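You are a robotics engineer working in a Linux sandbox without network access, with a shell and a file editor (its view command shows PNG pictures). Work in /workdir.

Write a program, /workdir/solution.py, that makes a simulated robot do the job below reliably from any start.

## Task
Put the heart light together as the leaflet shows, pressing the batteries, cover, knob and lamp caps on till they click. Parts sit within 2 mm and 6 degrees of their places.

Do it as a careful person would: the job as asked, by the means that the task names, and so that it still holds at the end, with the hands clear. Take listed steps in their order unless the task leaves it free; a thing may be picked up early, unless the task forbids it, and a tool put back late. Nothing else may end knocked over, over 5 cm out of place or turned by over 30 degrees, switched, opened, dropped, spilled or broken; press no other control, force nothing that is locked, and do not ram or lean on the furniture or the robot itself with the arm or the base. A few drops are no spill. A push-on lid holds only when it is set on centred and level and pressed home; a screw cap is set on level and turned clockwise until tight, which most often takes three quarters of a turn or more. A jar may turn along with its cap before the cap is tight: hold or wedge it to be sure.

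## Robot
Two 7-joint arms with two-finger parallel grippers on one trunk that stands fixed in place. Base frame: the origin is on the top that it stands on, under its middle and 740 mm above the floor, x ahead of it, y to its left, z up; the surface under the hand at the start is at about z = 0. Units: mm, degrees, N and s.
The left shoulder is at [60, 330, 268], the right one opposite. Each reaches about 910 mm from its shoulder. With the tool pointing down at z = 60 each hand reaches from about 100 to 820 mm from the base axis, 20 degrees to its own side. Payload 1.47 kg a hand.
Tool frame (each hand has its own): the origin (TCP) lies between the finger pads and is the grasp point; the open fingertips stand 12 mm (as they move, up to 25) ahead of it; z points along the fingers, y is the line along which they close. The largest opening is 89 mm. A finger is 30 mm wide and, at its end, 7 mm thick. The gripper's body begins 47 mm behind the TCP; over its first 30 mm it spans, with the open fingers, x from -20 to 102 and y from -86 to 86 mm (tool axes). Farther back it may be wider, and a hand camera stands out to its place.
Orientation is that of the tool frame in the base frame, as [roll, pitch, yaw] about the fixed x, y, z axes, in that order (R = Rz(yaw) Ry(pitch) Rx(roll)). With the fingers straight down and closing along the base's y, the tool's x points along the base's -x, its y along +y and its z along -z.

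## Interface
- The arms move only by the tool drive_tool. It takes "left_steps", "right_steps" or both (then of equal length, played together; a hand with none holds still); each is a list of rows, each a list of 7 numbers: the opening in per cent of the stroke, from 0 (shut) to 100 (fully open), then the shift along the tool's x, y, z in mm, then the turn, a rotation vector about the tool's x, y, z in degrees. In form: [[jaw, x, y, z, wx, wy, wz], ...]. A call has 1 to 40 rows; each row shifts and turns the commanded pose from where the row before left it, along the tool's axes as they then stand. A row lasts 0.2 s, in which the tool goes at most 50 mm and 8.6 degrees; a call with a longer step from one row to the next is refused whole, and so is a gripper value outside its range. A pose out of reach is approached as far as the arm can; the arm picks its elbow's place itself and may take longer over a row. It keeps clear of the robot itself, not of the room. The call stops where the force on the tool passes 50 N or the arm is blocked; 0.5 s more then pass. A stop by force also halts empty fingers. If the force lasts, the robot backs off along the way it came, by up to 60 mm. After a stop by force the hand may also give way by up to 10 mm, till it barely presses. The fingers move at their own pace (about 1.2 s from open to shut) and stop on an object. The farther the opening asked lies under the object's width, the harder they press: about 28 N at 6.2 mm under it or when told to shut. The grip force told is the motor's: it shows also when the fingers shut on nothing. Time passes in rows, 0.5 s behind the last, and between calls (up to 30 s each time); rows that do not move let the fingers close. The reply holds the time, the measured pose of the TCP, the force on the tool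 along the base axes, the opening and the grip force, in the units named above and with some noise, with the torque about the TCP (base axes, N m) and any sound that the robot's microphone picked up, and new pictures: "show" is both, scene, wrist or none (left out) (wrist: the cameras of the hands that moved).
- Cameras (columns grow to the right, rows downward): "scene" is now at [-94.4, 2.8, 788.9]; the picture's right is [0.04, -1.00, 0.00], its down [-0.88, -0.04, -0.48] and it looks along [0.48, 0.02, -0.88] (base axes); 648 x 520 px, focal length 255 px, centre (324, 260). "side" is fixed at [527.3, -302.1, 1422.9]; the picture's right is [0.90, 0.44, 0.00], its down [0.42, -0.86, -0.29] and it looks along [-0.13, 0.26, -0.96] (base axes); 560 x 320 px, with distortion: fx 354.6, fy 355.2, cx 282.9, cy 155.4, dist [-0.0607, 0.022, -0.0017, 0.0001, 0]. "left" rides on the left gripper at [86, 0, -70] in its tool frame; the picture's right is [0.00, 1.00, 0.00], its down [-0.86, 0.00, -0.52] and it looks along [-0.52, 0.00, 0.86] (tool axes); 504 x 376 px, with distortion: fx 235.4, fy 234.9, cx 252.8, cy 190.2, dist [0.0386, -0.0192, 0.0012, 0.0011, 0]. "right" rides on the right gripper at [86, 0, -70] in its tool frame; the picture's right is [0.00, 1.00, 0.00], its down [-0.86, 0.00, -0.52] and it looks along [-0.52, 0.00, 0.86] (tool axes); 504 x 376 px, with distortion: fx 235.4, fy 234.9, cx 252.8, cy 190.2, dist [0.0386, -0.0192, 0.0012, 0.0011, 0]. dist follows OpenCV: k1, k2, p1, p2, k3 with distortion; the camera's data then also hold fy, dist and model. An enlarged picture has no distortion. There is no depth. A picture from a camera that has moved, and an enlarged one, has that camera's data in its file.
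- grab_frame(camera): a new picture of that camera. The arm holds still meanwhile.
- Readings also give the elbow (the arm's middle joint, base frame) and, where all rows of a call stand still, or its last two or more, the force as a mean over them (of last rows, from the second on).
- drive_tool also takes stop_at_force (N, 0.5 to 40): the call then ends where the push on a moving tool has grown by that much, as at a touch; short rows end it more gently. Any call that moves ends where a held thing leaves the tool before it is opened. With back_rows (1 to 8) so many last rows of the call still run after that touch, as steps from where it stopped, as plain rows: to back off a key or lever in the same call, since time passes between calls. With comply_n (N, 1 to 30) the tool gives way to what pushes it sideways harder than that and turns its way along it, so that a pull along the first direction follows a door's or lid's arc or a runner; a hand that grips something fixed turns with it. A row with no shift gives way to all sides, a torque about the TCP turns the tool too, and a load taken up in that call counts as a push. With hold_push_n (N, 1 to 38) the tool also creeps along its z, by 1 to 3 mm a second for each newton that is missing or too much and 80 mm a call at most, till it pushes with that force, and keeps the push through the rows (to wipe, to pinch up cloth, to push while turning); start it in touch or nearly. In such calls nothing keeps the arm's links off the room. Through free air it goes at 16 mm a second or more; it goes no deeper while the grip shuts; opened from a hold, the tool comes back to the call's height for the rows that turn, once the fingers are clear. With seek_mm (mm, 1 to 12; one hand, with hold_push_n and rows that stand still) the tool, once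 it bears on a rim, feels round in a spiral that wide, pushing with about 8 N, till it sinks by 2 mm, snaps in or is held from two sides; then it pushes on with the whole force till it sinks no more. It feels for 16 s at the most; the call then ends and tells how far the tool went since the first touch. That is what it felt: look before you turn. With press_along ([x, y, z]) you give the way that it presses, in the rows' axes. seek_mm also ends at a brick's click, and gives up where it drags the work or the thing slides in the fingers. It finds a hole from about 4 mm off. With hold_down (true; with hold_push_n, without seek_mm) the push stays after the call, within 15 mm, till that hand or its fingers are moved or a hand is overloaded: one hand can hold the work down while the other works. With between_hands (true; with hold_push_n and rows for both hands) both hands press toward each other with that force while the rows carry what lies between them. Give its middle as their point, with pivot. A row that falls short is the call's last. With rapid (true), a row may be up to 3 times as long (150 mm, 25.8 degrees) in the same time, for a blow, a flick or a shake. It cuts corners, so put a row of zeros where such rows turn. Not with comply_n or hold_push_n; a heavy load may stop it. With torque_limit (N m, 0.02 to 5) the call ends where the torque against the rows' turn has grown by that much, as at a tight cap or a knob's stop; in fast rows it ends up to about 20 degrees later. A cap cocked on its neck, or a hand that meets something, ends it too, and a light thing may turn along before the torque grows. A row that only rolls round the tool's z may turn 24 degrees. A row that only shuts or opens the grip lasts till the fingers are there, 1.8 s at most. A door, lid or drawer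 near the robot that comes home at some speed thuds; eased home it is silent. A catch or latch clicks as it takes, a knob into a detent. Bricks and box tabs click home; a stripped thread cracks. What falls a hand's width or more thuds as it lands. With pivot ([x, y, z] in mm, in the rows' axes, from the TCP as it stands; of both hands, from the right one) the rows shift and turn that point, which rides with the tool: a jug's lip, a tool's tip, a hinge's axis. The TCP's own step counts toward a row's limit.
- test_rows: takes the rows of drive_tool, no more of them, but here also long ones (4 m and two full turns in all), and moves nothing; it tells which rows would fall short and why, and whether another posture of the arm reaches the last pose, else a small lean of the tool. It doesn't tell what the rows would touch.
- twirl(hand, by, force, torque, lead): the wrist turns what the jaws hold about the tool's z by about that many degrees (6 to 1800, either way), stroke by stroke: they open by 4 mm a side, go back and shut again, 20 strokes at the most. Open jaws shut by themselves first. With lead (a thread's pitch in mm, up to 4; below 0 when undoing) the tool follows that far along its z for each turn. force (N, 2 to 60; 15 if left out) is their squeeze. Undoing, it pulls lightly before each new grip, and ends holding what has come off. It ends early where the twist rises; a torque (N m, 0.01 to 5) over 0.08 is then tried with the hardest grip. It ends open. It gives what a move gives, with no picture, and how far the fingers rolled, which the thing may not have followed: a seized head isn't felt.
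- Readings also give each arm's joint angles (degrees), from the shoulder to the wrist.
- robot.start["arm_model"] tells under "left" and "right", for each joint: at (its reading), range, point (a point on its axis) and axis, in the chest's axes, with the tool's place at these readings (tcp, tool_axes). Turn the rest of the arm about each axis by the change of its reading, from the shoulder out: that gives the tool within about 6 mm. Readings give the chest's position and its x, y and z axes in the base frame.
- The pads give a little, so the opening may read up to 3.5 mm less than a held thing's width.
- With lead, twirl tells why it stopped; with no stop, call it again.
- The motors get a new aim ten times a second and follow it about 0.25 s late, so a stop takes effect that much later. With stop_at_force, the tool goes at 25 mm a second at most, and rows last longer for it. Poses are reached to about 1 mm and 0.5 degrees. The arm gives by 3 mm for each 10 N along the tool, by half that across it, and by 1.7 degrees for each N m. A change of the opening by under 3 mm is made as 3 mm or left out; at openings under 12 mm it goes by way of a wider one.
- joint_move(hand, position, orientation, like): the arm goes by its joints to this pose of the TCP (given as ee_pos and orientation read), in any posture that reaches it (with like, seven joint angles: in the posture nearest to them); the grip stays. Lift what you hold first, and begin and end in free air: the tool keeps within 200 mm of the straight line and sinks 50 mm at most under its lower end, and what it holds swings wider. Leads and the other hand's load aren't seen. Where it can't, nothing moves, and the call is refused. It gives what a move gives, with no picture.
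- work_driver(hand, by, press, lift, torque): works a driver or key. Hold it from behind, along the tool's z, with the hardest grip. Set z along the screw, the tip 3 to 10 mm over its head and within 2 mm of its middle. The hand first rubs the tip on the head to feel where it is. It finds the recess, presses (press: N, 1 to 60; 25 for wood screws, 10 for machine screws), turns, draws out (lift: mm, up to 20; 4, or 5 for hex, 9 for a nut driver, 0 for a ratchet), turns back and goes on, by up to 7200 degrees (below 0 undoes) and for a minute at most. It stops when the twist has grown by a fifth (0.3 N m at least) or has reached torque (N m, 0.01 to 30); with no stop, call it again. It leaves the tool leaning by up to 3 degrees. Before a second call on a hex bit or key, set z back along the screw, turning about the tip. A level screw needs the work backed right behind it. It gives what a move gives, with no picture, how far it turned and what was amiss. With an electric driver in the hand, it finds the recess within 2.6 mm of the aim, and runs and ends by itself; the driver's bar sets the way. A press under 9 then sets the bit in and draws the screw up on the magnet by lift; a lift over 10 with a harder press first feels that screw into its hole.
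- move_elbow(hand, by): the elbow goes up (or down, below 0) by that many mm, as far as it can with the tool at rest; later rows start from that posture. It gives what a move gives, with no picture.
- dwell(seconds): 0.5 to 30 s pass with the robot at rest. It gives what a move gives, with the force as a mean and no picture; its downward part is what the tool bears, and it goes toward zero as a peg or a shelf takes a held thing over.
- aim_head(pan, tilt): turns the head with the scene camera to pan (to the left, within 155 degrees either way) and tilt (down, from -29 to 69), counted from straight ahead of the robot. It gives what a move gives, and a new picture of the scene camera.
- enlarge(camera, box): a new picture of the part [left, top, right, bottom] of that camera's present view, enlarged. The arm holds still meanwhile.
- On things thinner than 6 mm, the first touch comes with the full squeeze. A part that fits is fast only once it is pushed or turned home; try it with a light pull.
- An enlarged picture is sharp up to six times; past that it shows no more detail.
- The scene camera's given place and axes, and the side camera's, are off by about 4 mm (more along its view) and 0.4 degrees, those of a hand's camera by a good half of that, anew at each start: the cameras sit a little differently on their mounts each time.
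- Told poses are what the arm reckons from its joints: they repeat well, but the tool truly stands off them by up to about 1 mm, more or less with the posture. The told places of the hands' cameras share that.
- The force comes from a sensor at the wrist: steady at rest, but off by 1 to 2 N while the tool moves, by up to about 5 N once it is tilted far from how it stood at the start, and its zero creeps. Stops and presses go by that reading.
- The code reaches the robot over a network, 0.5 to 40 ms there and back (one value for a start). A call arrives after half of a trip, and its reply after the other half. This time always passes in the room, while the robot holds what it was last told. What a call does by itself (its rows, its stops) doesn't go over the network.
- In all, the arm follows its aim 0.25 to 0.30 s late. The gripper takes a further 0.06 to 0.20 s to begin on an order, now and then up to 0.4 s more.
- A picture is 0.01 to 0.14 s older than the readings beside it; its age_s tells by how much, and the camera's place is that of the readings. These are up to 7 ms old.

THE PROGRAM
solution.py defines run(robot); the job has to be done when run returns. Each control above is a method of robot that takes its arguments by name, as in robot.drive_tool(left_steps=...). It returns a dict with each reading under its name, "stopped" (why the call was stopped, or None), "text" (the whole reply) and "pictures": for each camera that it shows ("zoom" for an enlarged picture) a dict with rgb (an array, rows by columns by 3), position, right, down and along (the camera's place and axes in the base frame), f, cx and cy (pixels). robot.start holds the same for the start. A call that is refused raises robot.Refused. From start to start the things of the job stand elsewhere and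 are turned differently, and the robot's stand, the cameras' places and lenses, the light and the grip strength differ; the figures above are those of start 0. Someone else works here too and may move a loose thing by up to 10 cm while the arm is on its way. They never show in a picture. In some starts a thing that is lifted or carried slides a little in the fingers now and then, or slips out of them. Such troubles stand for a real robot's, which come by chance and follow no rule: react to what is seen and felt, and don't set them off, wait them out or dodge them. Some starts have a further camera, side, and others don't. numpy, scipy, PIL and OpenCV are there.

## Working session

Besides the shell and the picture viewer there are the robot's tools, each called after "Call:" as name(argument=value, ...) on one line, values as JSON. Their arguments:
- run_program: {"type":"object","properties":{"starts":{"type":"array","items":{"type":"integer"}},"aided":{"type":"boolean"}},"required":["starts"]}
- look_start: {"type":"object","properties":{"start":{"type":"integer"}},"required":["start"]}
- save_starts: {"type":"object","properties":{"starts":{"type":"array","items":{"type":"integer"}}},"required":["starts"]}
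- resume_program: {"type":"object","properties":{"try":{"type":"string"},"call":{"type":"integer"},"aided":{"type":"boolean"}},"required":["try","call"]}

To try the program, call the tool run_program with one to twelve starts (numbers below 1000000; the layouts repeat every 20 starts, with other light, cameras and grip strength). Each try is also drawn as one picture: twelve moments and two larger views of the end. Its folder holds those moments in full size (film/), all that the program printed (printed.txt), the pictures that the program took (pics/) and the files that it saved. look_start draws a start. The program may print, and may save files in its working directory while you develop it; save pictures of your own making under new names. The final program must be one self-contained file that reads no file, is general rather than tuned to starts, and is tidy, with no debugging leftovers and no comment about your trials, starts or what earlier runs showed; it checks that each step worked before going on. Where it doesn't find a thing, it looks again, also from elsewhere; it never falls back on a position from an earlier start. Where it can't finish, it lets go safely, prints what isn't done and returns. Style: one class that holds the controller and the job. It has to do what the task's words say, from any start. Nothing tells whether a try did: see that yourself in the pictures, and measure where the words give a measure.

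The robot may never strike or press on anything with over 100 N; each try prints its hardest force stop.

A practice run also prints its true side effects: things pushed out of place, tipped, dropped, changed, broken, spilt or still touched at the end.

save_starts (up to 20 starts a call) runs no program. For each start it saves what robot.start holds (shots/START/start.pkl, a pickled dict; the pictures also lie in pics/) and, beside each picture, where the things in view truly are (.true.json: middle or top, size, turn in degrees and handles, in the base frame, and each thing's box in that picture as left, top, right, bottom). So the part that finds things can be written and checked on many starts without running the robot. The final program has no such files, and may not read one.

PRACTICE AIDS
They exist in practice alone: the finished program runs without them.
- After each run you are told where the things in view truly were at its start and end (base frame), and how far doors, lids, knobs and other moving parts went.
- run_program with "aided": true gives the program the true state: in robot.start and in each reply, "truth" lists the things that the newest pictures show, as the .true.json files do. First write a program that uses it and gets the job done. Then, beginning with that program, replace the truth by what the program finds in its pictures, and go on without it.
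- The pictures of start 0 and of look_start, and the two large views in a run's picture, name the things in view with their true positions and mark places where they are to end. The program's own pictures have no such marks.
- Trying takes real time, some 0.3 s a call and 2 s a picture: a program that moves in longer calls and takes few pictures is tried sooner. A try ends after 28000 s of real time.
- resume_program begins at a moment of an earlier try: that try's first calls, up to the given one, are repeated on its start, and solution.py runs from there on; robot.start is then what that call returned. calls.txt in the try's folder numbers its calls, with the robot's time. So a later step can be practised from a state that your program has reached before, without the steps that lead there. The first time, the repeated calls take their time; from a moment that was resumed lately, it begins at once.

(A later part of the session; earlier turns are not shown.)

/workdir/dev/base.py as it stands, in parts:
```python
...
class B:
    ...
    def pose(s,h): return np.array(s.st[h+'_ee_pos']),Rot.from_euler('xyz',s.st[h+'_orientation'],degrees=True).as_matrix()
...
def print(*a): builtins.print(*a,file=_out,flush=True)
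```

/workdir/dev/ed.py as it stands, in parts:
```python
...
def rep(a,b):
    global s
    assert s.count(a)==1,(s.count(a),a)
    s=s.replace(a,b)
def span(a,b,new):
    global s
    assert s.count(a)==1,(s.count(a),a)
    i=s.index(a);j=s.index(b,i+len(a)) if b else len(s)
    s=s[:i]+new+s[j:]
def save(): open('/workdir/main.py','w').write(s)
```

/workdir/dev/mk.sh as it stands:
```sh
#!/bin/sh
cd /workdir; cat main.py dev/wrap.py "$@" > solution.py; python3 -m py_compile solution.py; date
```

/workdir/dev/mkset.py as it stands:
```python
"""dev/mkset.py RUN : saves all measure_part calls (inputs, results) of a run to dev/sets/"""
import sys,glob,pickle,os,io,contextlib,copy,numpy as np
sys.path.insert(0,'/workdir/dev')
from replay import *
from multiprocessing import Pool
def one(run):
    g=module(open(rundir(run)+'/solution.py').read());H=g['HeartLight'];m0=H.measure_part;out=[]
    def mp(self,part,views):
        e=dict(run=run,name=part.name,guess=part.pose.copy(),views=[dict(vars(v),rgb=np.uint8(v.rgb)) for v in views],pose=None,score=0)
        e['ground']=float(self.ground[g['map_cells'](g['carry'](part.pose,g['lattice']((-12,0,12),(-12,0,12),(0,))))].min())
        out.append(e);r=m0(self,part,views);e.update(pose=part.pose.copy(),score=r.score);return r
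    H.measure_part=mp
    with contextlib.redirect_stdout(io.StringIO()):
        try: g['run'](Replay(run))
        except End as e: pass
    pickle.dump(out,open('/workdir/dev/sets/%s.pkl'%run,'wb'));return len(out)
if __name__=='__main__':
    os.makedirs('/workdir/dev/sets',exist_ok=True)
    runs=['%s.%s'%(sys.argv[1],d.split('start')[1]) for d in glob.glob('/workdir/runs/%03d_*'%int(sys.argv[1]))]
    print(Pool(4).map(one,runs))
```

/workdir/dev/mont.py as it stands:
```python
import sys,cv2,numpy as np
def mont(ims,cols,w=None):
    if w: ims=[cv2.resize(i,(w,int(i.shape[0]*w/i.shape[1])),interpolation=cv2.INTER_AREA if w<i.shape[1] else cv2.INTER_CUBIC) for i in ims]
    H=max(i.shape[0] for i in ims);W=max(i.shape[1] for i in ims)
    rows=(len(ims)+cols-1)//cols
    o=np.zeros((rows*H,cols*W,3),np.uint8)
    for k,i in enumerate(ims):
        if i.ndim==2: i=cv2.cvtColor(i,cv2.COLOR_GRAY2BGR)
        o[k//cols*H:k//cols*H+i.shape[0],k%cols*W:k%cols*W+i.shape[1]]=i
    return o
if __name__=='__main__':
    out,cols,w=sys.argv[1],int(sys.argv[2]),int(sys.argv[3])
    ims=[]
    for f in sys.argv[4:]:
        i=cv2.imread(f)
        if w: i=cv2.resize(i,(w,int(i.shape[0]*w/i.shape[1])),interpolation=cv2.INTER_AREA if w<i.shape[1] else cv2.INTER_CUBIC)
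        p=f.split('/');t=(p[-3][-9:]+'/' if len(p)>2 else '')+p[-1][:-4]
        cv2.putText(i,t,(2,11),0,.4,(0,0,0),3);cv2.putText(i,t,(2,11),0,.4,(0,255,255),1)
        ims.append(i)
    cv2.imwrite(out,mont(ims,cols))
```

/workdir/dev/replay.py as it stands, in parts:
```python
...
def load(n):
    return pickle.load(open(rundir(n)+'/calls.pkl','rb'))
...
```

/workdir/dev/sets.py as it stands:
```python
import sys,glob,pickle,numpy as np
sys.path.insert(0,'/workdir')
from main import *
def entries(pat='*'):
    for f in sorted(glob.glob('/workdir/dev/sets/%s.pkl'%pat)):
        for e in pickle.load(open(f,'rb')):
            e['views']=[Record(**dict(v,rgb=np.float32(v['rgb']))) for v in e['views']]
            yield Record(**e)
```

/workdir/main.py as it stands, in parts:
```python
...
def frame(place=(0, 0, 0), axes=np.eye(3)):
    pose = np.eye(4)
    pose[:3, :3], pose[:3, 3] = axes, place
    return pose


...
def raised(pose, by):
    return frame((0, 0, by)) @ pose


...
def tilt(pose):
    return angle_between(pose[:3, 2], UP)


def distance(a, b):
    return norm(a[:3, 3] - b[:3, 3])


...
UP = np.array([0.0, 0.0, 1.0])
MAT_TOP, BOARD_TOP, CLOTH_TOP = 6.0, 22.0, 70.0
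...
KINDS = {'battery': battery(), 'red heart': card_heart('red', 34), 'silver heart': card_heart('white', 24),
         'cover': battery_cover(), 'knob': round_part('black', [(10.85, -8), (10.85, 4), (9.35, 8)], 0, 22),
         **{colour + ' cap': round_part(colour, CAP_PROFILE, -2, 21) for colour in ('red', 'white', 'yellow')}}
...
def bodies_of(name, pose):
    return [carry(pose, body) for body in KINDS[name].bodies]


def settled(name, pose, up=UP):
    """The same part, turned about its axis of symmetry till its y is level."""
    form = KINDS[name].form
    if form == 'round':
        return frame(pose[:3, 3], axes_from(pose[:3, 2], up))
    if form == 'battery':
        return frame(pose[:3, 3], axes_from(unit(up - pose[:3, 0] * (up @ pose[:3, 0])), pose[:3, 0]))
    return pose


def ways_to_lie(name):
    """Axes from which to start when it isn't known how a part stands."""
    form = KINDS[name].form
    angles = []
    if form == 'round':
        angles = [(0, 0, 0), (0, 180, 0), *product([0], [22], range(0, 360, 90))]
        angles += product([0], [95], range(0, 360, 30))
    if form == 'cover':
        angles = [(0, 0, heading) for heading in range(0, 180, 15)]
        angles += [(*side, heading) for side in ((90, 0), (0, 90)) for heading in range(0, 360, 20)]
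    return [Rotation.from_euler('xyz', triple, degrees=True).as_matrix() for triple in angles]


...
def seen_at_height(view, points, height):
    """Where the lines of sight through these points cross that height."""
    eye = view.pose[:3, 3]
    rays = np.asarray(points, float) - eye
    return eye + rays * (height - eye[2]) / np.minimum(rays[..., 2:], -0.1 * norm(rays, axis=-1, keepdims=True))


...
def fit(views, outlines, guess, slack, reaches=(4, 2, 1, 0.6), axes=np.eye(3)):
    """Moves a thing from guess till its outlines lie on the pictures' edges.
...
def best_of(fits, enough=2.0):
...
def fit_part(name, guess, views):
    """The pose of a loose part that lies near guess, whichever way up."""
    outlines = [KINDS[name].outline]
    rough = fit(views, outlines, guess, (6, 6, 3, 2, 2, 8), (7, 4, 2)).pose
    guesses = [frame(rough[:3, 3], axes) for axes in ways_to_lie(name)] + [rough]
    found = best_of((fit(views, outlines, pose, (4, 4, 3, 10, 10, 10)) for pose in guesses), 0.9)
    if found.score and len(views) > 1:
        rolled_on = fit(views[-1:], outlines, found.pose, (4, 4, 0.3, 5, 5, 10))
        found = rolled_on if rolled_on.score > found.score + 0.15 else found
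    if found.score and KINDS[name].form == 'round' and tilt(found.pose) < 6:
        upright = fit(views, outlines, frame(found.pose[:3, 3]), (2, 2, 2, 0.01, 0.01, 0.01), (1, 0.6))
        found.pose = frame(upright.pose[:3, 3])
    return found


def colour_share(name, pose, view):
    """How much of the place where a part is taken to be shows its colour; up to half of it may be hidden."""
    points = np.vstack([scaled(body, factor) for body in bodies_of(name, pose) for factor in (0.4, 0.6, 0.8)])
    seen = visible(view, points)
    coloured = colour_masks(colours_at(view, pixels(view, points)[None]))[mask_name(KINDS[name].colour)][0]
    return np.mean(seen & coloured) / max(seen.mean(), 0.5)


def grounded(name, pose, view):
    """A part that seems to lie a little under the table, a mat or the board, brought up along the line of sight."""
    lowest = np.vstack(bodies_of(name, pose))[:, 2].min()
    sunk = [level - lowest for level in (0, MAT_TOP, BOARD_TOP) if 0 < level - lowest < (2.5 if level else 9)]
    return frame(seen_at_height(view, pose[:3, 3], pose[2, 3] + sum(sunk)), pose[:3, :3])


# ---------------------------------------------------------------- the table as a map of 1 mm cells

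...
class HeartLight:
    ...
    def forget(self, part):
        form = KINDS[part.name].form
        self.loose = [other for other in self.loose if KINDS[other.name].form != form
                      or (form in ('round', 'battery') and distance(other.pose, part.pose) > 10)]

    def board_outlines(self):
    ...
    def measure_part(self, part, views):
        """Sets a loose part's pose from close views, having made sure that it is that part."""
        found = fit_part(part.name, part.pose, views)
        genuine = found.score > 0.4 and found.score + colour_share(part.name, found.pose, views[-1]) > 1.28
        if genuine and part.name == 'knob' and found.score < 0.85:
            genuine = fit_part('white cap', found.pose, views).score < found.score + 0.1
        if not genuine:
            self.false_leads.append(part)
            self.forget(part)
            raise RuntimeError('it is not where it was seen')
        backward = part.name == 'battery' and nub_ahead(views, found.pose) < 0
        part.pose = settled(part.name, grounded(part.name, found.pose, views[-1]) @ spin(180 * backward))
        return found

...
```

```bash
cd /workdir && cat > e_tmp.py <<'EOF'
from dev.ed import *
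rep('''        self.loose = [other for other in self.loose if KINDS[other.name].form != form
                      or (form in ('round', 'battery') and distance(other.pose, part.pose) > 10)]
''','''        reach = 40 if form == 'cover' else 10
        self.loose = [other for other in self.loose
                      if KINDS[other.name].form != form or distance(other.pose, part.pose) > reach]
''')
save()
EOF
python3 e_tmp.py; python3 dev/mkset.py 15; cat > /tmp/c2.py <<'EOF'
import sys,time;sys.path.insert(0,'/workdir/dev')
from sets import *
np.set_printoptions(precision=2,suppress=True,linewidth=200)
for e in entries():
    if e.name=='cover':
        t=time.time();f=fit_part(e.name,e.guess,e.views);t=time.time()-t
        print(e.run,e.views[-1].n,len(e.views),'old %.2f new %.2f'%(e.score,f.score),f.pose[:3,3],'t%.1f'%tilt(f.pose),'d',None if e.pose is None else f.pose[:3,3]-e.pose[:3,3],'col %.2f'%colour_share(e.name,f.pose,e.views[-1]),'%.1fs'%t)
    elif 'heart' in e.name and e.pose is not None and colour_share(e.name,e.pose,e.views[-1])<0.8: print(e.run,e.name,colour_share(e.name,e.pose,e.views[-1]))
EOF
python3 /tmp/c2.py
```

```text
[34, 7, 37]
12.0 162 1 old 0.99 new 0.99 [ 345.6  -376.99   16.38] t0.2 d [ 0.17 -0.05  0.36] col 1.00 0.1s
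12.0 165 2 old 0.99 new 0.99 [ 345.49 -376.91   16.13] t0.6 d [ 0.14 -0.02  0.24] col 1.00 0.1s
12.10 146 1 old 1.00 new 1.00 [ 368.65 -482.46   16.34] t0.2 d [0.09 0.08 0.26] col 1.00 0.0s
12.10 149 2 old 0.93 new 0.88 [ 368.62 -482.81   15.55] t0.2 d [ 0.07 -0.01  0.11] col 1.00 0.8s
12.2 212 1 old 0.74 new 0.99 [ 247.34 -530.72   15.09] t6.3 d [ 2.08 -5.21  3.17] col 1.00 0.1s
12.2 215 2 old 0.92 new 0.87 [ 247.6  -530.46   14.79] t7.8 d [ 0.11 -0.1   0.3 ] col 1.00 0.8s
12.2 218 3 old 0.89 new 0.83 [ 247.33 -530.69   14.96] t6.6 d [-0.02 -0.28  0.54] col 1.00 1.4s
12.3 257 1 old 1.00 new 1.00 [ 311.56 -380.09   15.98] t0.2 d [ 0.1  -0.09  0.28] col 1.00 0.1s
12.3 261 2 old 0.97 new 0.93 [ 311.57 -379.95   15.73] t0.4 d [ 0.09 -0.06  0.27] col 1.00 0.2s
12.5 137 1 old 0.99 new 0.99 [ 350.41 -564.72   16.64] t0.3 d [ 0.05 -0.13  0.28] col 1.00 0.1s
12.5 140 2 old 0.99 new 0.99 [ 350.39 -564.65   16.38] t0.0 d [ 0.07 -0.07  0.17] col 1.00 0.1s
12.6 273 1 old 1.00 new 0.99 [ 294.61 -426.57   16.06] t0.4 d [0.14 0.06 0.32] col 1.00 0.1s
12.6 276 2 old 1.00 new 0.99 [ 294.64 -426.69   15.86] t1.2 d [0.14 0.   0.24] col 1.00 0.1s
12.7 139 1 old 0.99 new 0.99 [ 418.34 -553.01   16.71] t0.4 d [0.08 0.06 0.27] col 1.00 0.1s
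12.7 142 2 old 0.85 new 1.00 [ 418.79 -553.35   16.2 ] t0.3 d [ 0.39 -0.14 -0.02] col 1.00 0.8s
12.8 220 1 old 1.00 new 1.00 [ 344.65 -475.77   16.91] t0.2 d [0.11 0.08 0.28] col 1.00 0.1s
12.8 223 2 old 1.00 new 0.99 [ 344.62 -475.73   16.89] t0.2 d [0.1  0.07 0.25] col 1.00 0.1s
12.9 154 1 old 0.99 new 0.98 [ 309.54 -513.47   16.42] t0.3 d [ 0.06 -0.17  0.51] col 1.00 0.0s
12.9 158 2 old 0.83 new 0.97 [ 310.04 -512.8    16.09] t0.5 d [0.55 0.21 0.54] col 1.00 0.8s
15.12 152 1 old 0.81 new 1.00 [ 510.98 -446.39   16.71] t0.3 d [ 9.87  0.83 14.53] col 1.00 0.1s
15.12 161 1 old 1.00 new 1.00 [ 510.03 -445.93   16.74] t0.2 d [0.11 0.14 0.47] col 1.00 0.1s
15.12 164 2 old 0.99 new 0.99 [ 511.04 -446.3    16.61] t0.1 d [-2.58 -0.02 -3.4 ] col 1.00 0.8s
15.12 168 3 old 1.00 new 1.00 [ 510.23 -446.31   16.82] t0.7 d [ 0.79  1.15 -3.24] col 1.00 1.2s
15.12 187 1 old 0.90 new 0.91 [232.39 -39.16  26.72] t89.3 d [0.03 0.07 0.11] col 0.99 0.2s
15.12 194 2 old 0.84 new 0.83 [231.77 -40.88  25.95] t88.8 d [-0.09 -0.04 -0.6 ] col 0.89 0.8s
15.12 197 3 old 0.95 new 0.96 [231.98 -41.03  26.49] t90.2 d [-0.05 -0.03  0.1 ] col 1.00 1.0s
15.12 215 1 old 0.99 new 0.99 [220.28  39.86  26.33] t90.6 d [-0.11 -0.12 -0.17] col 1.00 0.1s
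15.12 221 2 old 0.94 new 0.93 [220.03  39.82  26.29] t90.6 d [ 0.08  0.3  -0.11] col 1.00 0.2s
15.12 227 3 old 1.00 new 1.00 [219.71  39.62  26.01] t89.8 d [ 0.09  0.35 -0.38] col 1.00 0.9s
15.12 233 4 old 0.85 new 1.00 [219.75  39.5   26.15] t89.7 d [-0.17 -0.82 -0.17] col 1.00 1.3s
15.12 252 1 old 0.99 new 0.99 [240.43 -69.47  26.36] t89.2 d [-0.12 -0.05 -0.15] col 1.00 0.2s
15.12 255 2 old 0.94 new 0.92 [240.31 -69.6   26.19] t88.9 d [-0.05 -0.06 -0.34] col 0.89 0.4s
15.12 258 3 old 0.90 new 0.83 [240.45 -69.53  26.43] t89.2 d [ 0.07  0.07 -0.  ] col 1.00 1.2s
15.12 276 1 old 1.00 new 0.99 [239.69  19.26  26.26] t90.5 d [-0.15 -0.16 -0.23] col 1.00 0.1s
15.12 279 2 old 0.98 new 0.97 [239.82  19.22  26.2 ] t90.5 d [ 0.08  0.45 -0.17] col 1.00 0.2s
15.12 282 3 old 0.92 new 0.89 [239.96  20.14  26.14] t89.4 d [ 0.23  1.27 -0.25] col 1.00 1.2s
15.12 301 1 old 1.00 new 0.99 [240.05 -91.01  26.52] t89.3 d [-0.05  0.01 -0.05] col 1.00 0.2s
15.12 304 2 old 0.00 new 0.95 [239.15 -91.72  26.36] t90.9 d None col 0.99 0.5s
15.12 313 1 old 0.55 new 0.55 [232.11 -87.26  10.92] t90.2 d [-0.06  0.15 -0.18] col 1.00 0.5s
15.12 341 1 old 0.00 new 0.22 [208.38 -89.03   9.23] t86.0 d None col 0.07 0.5s
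15.12 379 1 old 0.00 new 0.29 [214.47 -71.76  11.78] t96.3 d None col 0.83 0.5s
15.12 408 1 old 0.00 new 0.35 [210.21 -88.2   11.07] t88.5 d None col 0.03 0.5s
15.7 147 1 old 1.00 new 0.99 [ 418.34 -552.97   16.31] t0.3 d [0.05 0.02 0.15] col 1.00 0.1s
15.7 150 2 old 1.00 new 0.99 [ 419.1  -553.26   16.12] t0.2 d [ 0.   -0.01 -0.  ] col 1.00 0.8s
```

```bash
cd /workdir && cat > e_tmp.py <<'EOF'
from dev.ed import *
rep('''    guesses = [frame(rough[:3, 3], axes) for axes in ways_to_lie(name)] + [rough]
    found = best_of((fit(views, outlines, pose, (4, 4, 3, 10, 10, 10)) for pose in guesses), 0.9)
''','''    guesses = [frame(seen_at_height(views[0], rough[:3, 3], lowest(name, guess) - lowest(name, way)), way[:3, :3])
               for way in ways_to_lie(name)]
    found = best_of((fit(views, outlines, pose, (4, 4, 3, 10, 10, 10)) for pose in guesses + [rough]), 0.9)
''')
rep('''    """Axes from which to start when it isn't known how a part stands."""''','''    """Turns from which to start when it isn't known how a part stands."""''')
rep('''    return [Rotation.from_euler('xyz', triple, degrees=True).as_matrix() for triple in angles]''',
    '''    return [frame(axes=Rotation.from_euler('xyz', triple, degrees=True).as_matrix()) for triple in angles]''')
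rep('''def settled(name, pose, up=UP):''','''def lowest(name, pose):
    return np.vstack(bodies_of(name, pose))[:, 2].min()


def settled(name, pose, up=UP):''')
rep('''    lowest = np.vstack(bodies_of(name, pose))[:, 2].min()
    sunk = [level - lowest for level in (0, MAT_TOP, BOARD_TOP) if 0 < level - lowest < (2.5 if level else 9)]''',
'''    foot = lowest(name, pose)
    sunk = [level - foot for level in (0, MAT_TOP, BOARD_TOP) if 0 < level - foot < (2.5 if level else 9)]''')
save()
EOF
python3 e_tmp.py; cat > /tmp/c.py <<'EOF'
import sys,time;sys.path.insert(0,'/workdir/dev')
from sets import *
np.set_printoptions(precision=2,suppress=True,linewidth=200)
S={}
for e in entries():
    t=time.time();f=fit_part(e.name,e.guess,e.views);t=time.time()-t
    c=colour_share(e.name,f.pose,e.views[-1]) if f.score else 0
    g=f.score>0.4 and f.score+c>1.28;w=0
    if g and e.name=='knob' and f.score<0.85: w=fit_part('white cap',f.pose,e.views).score;g=w<f.score+.1
    d=0 if e.pose is None or not g else distance(grounded(e.name,f.pose,e.views[-1]),e.pose)
    if g!=(e.pose is not None) or 1.1<f.score+c<1.5 or d>1.5 or (g and f.score<e.score-.1): print(e.run,e.views[-1].n,len(e.views),e.name,'old %.2f new %.2f col %.2f white %.2f d %.1f'%(e.score,f.score,c,w,d),g)
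    if g: S.setdefault(e.name,[]).append((f.score,c,t))
for n,r in S.items(): print(n,len(r),np.percentile(r,[0,50,100],axis=0).T.ravel())
EOF
python3 /tmp/c.py
```

```text
12.0 242 4 red cap old 0.91 new 0.91 col 0.94 white 0.00 d 1.6 True
12.0 388 2 white cap old 0.94 new 0.94 col 1.00 white 0.00 d 2.3 True
12.0 546 2 white cap old 0.76 new 0.76 col 0.98 white 0.00 d 1.7 True
12.0 680 2 yellow cap old 0.91 new 0.92 col 0.99 white 0.00 d 1.5 True
12.10 198 1 red cap old 0.96 new 0.96 col 0.94 white 0.00 d 3.3 True
12.10 201 2 red cap old 0.80 new 0.79 col 0.91 white 0.00 d 2.0 True
12.10 330 2 white cap old 0.98 new 0.98 col 1.00 white 0.00 d 1.6 True
12.10 413 2 white cap old 0.97 new 0.96 col 1.00 white 0.00 d 1.5 True
12.10 510 2 yellow cap old 0.90 new 0.90 col 0.99 white 0.00 d 1.6 True
12.11 32 1 battery old 0.99 new 0.99 col 0.98 white 0.00 d 2.4 True
12.11 58 1 battery old 0.95 new 0.95 col 0.98 white 0.00 d 3.4 True
12.11 67 1 battery old 0.96 new 0.96 col 0.98 white 0.00 d 2.6 True
12.2 56 1 battery old 0.90 new 0.90 col 0.85 white 0.00 d 4.1 True
12.2 212 1 cover old 0.74 new 0.99 col 1.00 white 0.00 d 6.4 True
12.2 267 1 red cap old 0.96 new 0.86 col 0.99 white 0.00 d 0.3 True
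12.3 46 2 battery old 0.96 new 0.96 col 0.89 white 0.00 d 1.8 True
12.3 73 2 battery old 0.96 new 0.96 col 0.92 white 0.00 d 1.9 True
12.3 322 1 red cap old 0.97 new 0.97 col 0.93 white 0.00 d 1.7 True
12.3 332 2 red cap old 0.96 new 0.96 col 0.99 white 0.00 d 2.4 True
12.3 342 3 red cap old 0.90 new 0.90 col 0.99 white 0.00 d 2.4 True
12.3 352 4 red cap old 0.91 new 0.91 col 0.98 white 0.00 d 2.6 True
12.3 533 2 white cap old 0.97 new 0.97 col 1.00 white 0.00 d 1.6 True
12.3 574 3 white cap old 0.79 new 0.97 col 1.00 white 0.00 d 2.6 True
12.3 580 4 white cap old 0.78 new 0.78 col 0.97 white 0.00 d 1.6 True
12.3 609 2 white cap old 0.81 new 0.98 col 1.00 white 0.00 d 2.4 True
12.3 641 3 yellow cap old 0.86 new 0.86 col 0.99 white 0.00 d 1.9 True
12.3 677 2 yellow cap old 0.98 new 0.98 col 0.95 white 0.00 d 2.1 True
12.3 686 3 yellow cap old 0.98 new 0.98 col 0.95 white 0.00 d 2.1 True
12.3 695 4 yellow cap old 0.98 new 0.98 col 0.95 white 0.00 d 2.0 True
12.5 61 1 battery old 0.97 new 0.97 col 1.00 white 0.00 d 2.2 True
12.5 215 2 red cap old 0.94 new 0.94 col 0.89 white 0.00 d 2.2 True
12.5 242 2 red cap old 0.94 new 0.94 col 0.91 white 0.00 d 1.6 True
12.5 349 1 white cap old 0.88 new 0.86 col 0.99 white 0.00 d 3.2 True
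12.6 82 1 battery old 0.96 new 0.96 col 0.90 white 0.00 d 3.5 True
12.6 150 2 battery old 0.98 new 0.98 col 0.94 white 0.00 d 1.6 True
12.6 163 1 battery old 0.91 new 0.91 col 1.00 white 0.00 d 2.5 True
12.6 166 2 battery old 0.97 new 0.97 col 1.00 white 0.00 d 1.6 True
12.6 182 2 battery old 0.95 new 0.95 col 0.94 white 0.00 d 2.1 True
12.6 195 1 battery old 0.90 new 0.90 col 1.00 white 0.00 d 1.8 True
12.6 391 2 white cap old 0.94 new 0.94 col 1.00 white 0.00 d 2.2 True
12.6 436 2 white cap old 0.90 new 0.90 col 1.00 white 0.00 d 1.9 True
12.6 497 2 white cap old 0.94 new 0.94 col 0.97 white 0.00 d 1.8 True
12.6 506 3 white cap old 0.95 new 0.95 col 0.97 white 0.00 d 1.6 True
12.7 64 2 battery old 0.88 new 0.88 col 0.99 white 0.00 d 2.9 True
12.7 194 2 red cap old 0.96 new 0.96 col 0.96 white 0.00 d 1.7 True
12.7 510 1 white cap old 0.43 new 0.42 col 0.20 white 0.00 d 0.0 False
12.8 67 2 battery old 0.85 new 1.00 col 0.96 white 0.00 d 1.9 True
12.8 162 1 red heart old 0.00 new 0.27 col 0.84 white 0.00 d 0.0 False
12.8 352 1 white cap old 0.00 new 0.21 col 1.00 white 0.00 d 0.0 False
12.8 389 1 white cap old 0.84 new 0.99 col 1.00 white 0.00 d 4.9 True
12.8 392 2 white cap old 0.88 new 0.87 col 0.98 white 0.00 d 1.6 True
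12.8 428 1 white cap old 0.95 new 0.97 col 1.00 white 0.00 d 2.5 True
12.8 479 2 yellow cap old 0.82 new 0.82 col 0.87 white 0.00 d 2.1 True
12.8 544 2 yellow cap old 0.87 new 0.87 col 1.00 white 0.00 d 1.6 True
12.8 553 3 yellow cap old 0.88 new 0.88 col 1.00 white 0.00 d 1.6 True
12.8 562 4 yellow cap old 0.90 new 0.90 col 1.00 white 0.00 d 1.5 True
12.9 53 3 battery old 0.81 new 1.00 col 1.00 white 0.00 d 1.5 True
12.9 202 1 knob old 0.57 new 0.55 col 0.88 white 0.45 d 4.1 True
12.9 211 1 knob old 0.57 new 0.55 col 0.90 white 0.53 d 3.6 True
12.9 266 1 knob old 0.49 new 0.51 col 0.32 white 0.00 d 0.0 False
12.9 287 1 knob old 0.53 new 0.53 col 0.60 white 0.00 d 0.0 False
12.9 299 1 knob old 0.45 new 0.43 col 0.70 white 0.00 d 0.0 False
12.9 304 2 knob old 0.45 new 0.42 col 0.52 white 0.00 d 0.0 False
12.9 307 3 knob old 0.00 new 0.35 col 0.76 white 0.00 d 0.0 False
12.9 347 1 knob old 0.51 new 0.53 col 0.56 white 0.00 d 0.0 False
12.9 376 1 knob old 0.64 new 0.68 col 0.98 white 0.87 d 0.0 False
15.12 152 1 cover old 0.81 new 1.00 col 1.00 white 0.00 d 17.5 True
15.12 164 2 cover old 0.99 new 0.99 col 1.00 white 0.00 d 4.3 True
15.12 304 2 cover old 0.00 new 0.95 col 0.99 white 0.00 d 0.0 True
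15.12 313 1 cover old 0.55 new 0.88 col 1.00 white 0.00 d 17.8 True
15.12 379 1 cover old 0.00 new 0.33 col 0.89 white 0.00 d 0.0 False
battery 92 [0.82 0.96 1.   0.76 0.95 1.   0.01 0.02 0.04]
red heart 50 [0.78 0.88 0.97 0.82 0.97 0.99 0.02 0.03 0.09]
silver heart 33 [0.65 0.92 0.98 0.95 0.97 1.   0.02 0.03 0.07]
cover 41 [0.83 0.99 1.   0.89 1.   1.   0.02 0.19 1.45]
knob 23 [0.55 0.9  0.97 0.8  0.9  0.95 0.01 0.03 0.28]
red cap 51 [0.79 0.96 1.   0.78 0.95 1.   0.01 0.03 0.28]
white cap 101 [0.76 0.97 0.99 0.95 1.   1.   0.01 0.03 0.37]
yellow cap 68 [0.82 0.96 1.   0.82 0.97 1.   0.01 0.03 0.36]
```

```bash
cd /workdir && cat dev/bias.py; python3 dev/show.py 12.9 202 211 12.0 388 12.7 64
```

```text
import sys,re,glob,numpy as np
sys.path.insert(0,'/workdir/dev')
from replay import *
Z={'battery':(5.25,11.25),'red heart':(19,),'silver heart':(19,),'cover':(10,16),'knob':(8,14)}
for n in sys.argv[1:]:
  for d in sorted(glob.glob('/workdir/runs/%03d_*'%int(n))):
    o={'l':[],'r':[]};h='l';P={'l':[],'r':[]};last=None
    for l in open(d+'/out.txt'):
        m=re.match(r'\s+#\d+ [\d.]+ \w+ (\w) .*?\[([^\]]*)\]',l)
        if m:
            h=m[1]
            if 'snap' in l: last=float(m[2].split(',')[2])
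        m=re.match(r' \* pick <name=(.*) pose=\[([^\]]*)\] h\S+ t([\d.]+)',l)
        if m and float(m[3])<3:
            z=float(m[2].split()[2]);e=min((z-t for t in Z.get(m[1],(10,16))),key=abs);o[h].append('%s%.1f'%(m[1][0]+m[1].split()[-1][0].upper(),e))
        m=re.match(r' \* press_home (\w+)',l)
        if m: P[h].append('%s%.1f'%(m[1][0],last-24.26-{'battery':35.8,'cover':52,'knob':40.7}.get(m[1],52.7)))
    for h in o: print(d[-8:],h,' '.join(o[h]),'| press',' '.join(P[h]))
```

View /workdir/v/a.png

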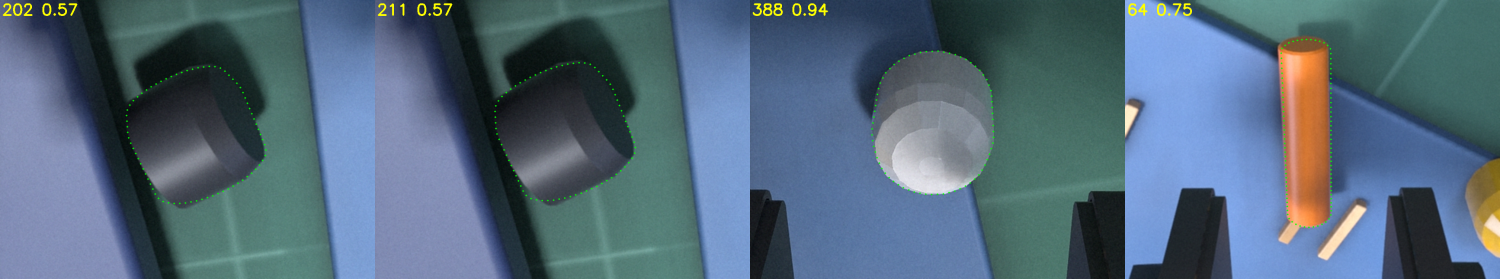

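```bash
cd /workdir && cat > /tmp/e.py <<'EOF'
import sys,time;sys.path.insert(0,'/workdir/dev')
from sets import *
from replay import load
np.set_printoptions(precision=2,suppress=True,linewidth=200)
cache={};R={}
def truth(run,n):
    if run not in cache: cache.clear();cache[run]=load(run)
    st,calls=cache[run]
    r=calls[n-1][2]
    return r.get('truth') or []
first=True
for e in entries():
    if e.pose is None or KINDS[e.name].form not in('round','battery'): continue
    T=truth(e.run,e.views[-1].n)
    if first and T: print(T[0]);first=False
    P=[np.array(t['middle']) for t in T if 'middle' in t and e.name.split()[-1] in t['name']]
    if not P: continue
    f=fit_part(e.name,e.guess,e.views)
    if f.score<.7: continue
    p=min(P,key=lambda p:norm(p-f.pose[:3,3]))
    if norm(p-f.pose[:3,3])>10: continue
    g=grounded(e.name,f.pose,e.views[-1])
    if distance(g,f.pose)>0.7: R.setdefault(min(len(e.views),2),[]).append((norm((f.pose[:3,3]-p)[:2]),norm((g[:3,3]-p)[:2]),f.pose[2,3]-p[2],g[2,3]-p[2]))
    else: R.setdefault(10+min(len(e.views),2),[]).append((norm((f.pose[:3,3]-p)[:2]),norm((g[:3,3]-p)[:2]),f.pose[2,3]-p[2],g[2,3]-p[2]))
for k,r in R.items(): r=np.array(r);print(k,len(r),'mean',r.mean(0),'rms',np.sqrt((r**2).mean(0)),'max',abs(r).max(0))
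EOF
python3 /tmp/e.py
```

```text
{'name': 'lamp board', 'centre': [400.0, 32.0, 21.0], 'size': [230.0, 210.0, 42.0], 'yaw': -90.0, 'tilt': 0, 'foot_top_z': [0.0, 42.0]}
```

```bash
cd /workdir && sed -i "s/t\['middle'\]/t['centre']/; s/'middle' in t/'centre' in t/" /tmp/e.py && python3 /tmp/e.py
```

```text
{'name': 'lamp board', 'centre': [400.0, 32.0, 21.0], 'size': [230.0, 210.0, 42.0], 'yaw': -90.0, 'tilt': 0, 'foot_top_z': [0.0, 42.0]}
11 109 mean [ 0.93  0.97 -0.42 -0.26] rms [1.1  1.13 1.09 1.07] max [3.12 3.12 3.95 3.95]
12 45 mean [ 0.72  0.81 -0.3   0.02] rms [0.82 0.92 0.63 0.55] max [2.06 2.27 3.02 3.02]
1 36 mean [ 0.77  1.04 -0.8   0.43] rms [0.94 1.19 1.   0.94] max [2.08 2.37 3.   3.2 ]
2 124 mean [ 0.67  1.03 -0.95  0.13] rms [0.84 1.16 1.03 0.32] max [2.36 2.51 2.   1.33]
```

```bash
cd /workdir && cat > e_tmp.py <<'EOF'
from dev.ed import *
span('def grounded(name, pose, view):','# ---------------------------------------------------------------- the table as a map','''def grounded(name, pose):
    """A part that seems to reach a little way into the table, a mat or the board, set on top of it."""
    foot = lowest(name, pose)
    sunk = [level - foot for level in (0, MAT_TOP, BOARD_TOP) if 0 < level - foot < (2.5 if level else 9)]
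    return raised(pose, sum(sunk))


''')
rep('grounded(part.name, found.pose, views[-1])','grounded(part.name, found.pose)')
save()
EOF
python3 e_tmp.py; cat dev/ed.py; grep -n "def grounded" -B2 -A10 main.py; sh dev/mk.sh
```

```text
s=open('/workdir/main.py').read()
def rep(a,b):
    global s
    assert s.count(a)==1,(s.count(a),a)
    s=s.replace(a,b)
def span(a,b,new):
    global s
    assert s.count(a)==1,(s.count(a),a)
    i=s.index(a);j=s.index(b,i+len(a)) if b else len(s)
    s=s[:i]+new+s[j:]
def save(): open('/workdir/main.py','w').write(s)
580-
581-
582:def grounded(name, pose):
583-    """A part that seems to reach a little way into the table, a mat or the board, set on top of it."""
584-    foot = lowest(name, pose)
585-    sunk = [level - foot for level in (0, MAT_TOP, BOARD_TOP) if 0 < level - foot < (2.5 if level else 9)]
586-    return raised(pose, sum(sunk))
587-
588-
589-# ---------------------------------------------------------------- the table as a map of 1 mm cells
590-
591-MAP_CORNER, MAP_SHAPE = np.array([-100, -850]), (850, 1700)
592-
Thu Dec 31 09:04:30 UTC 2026
```

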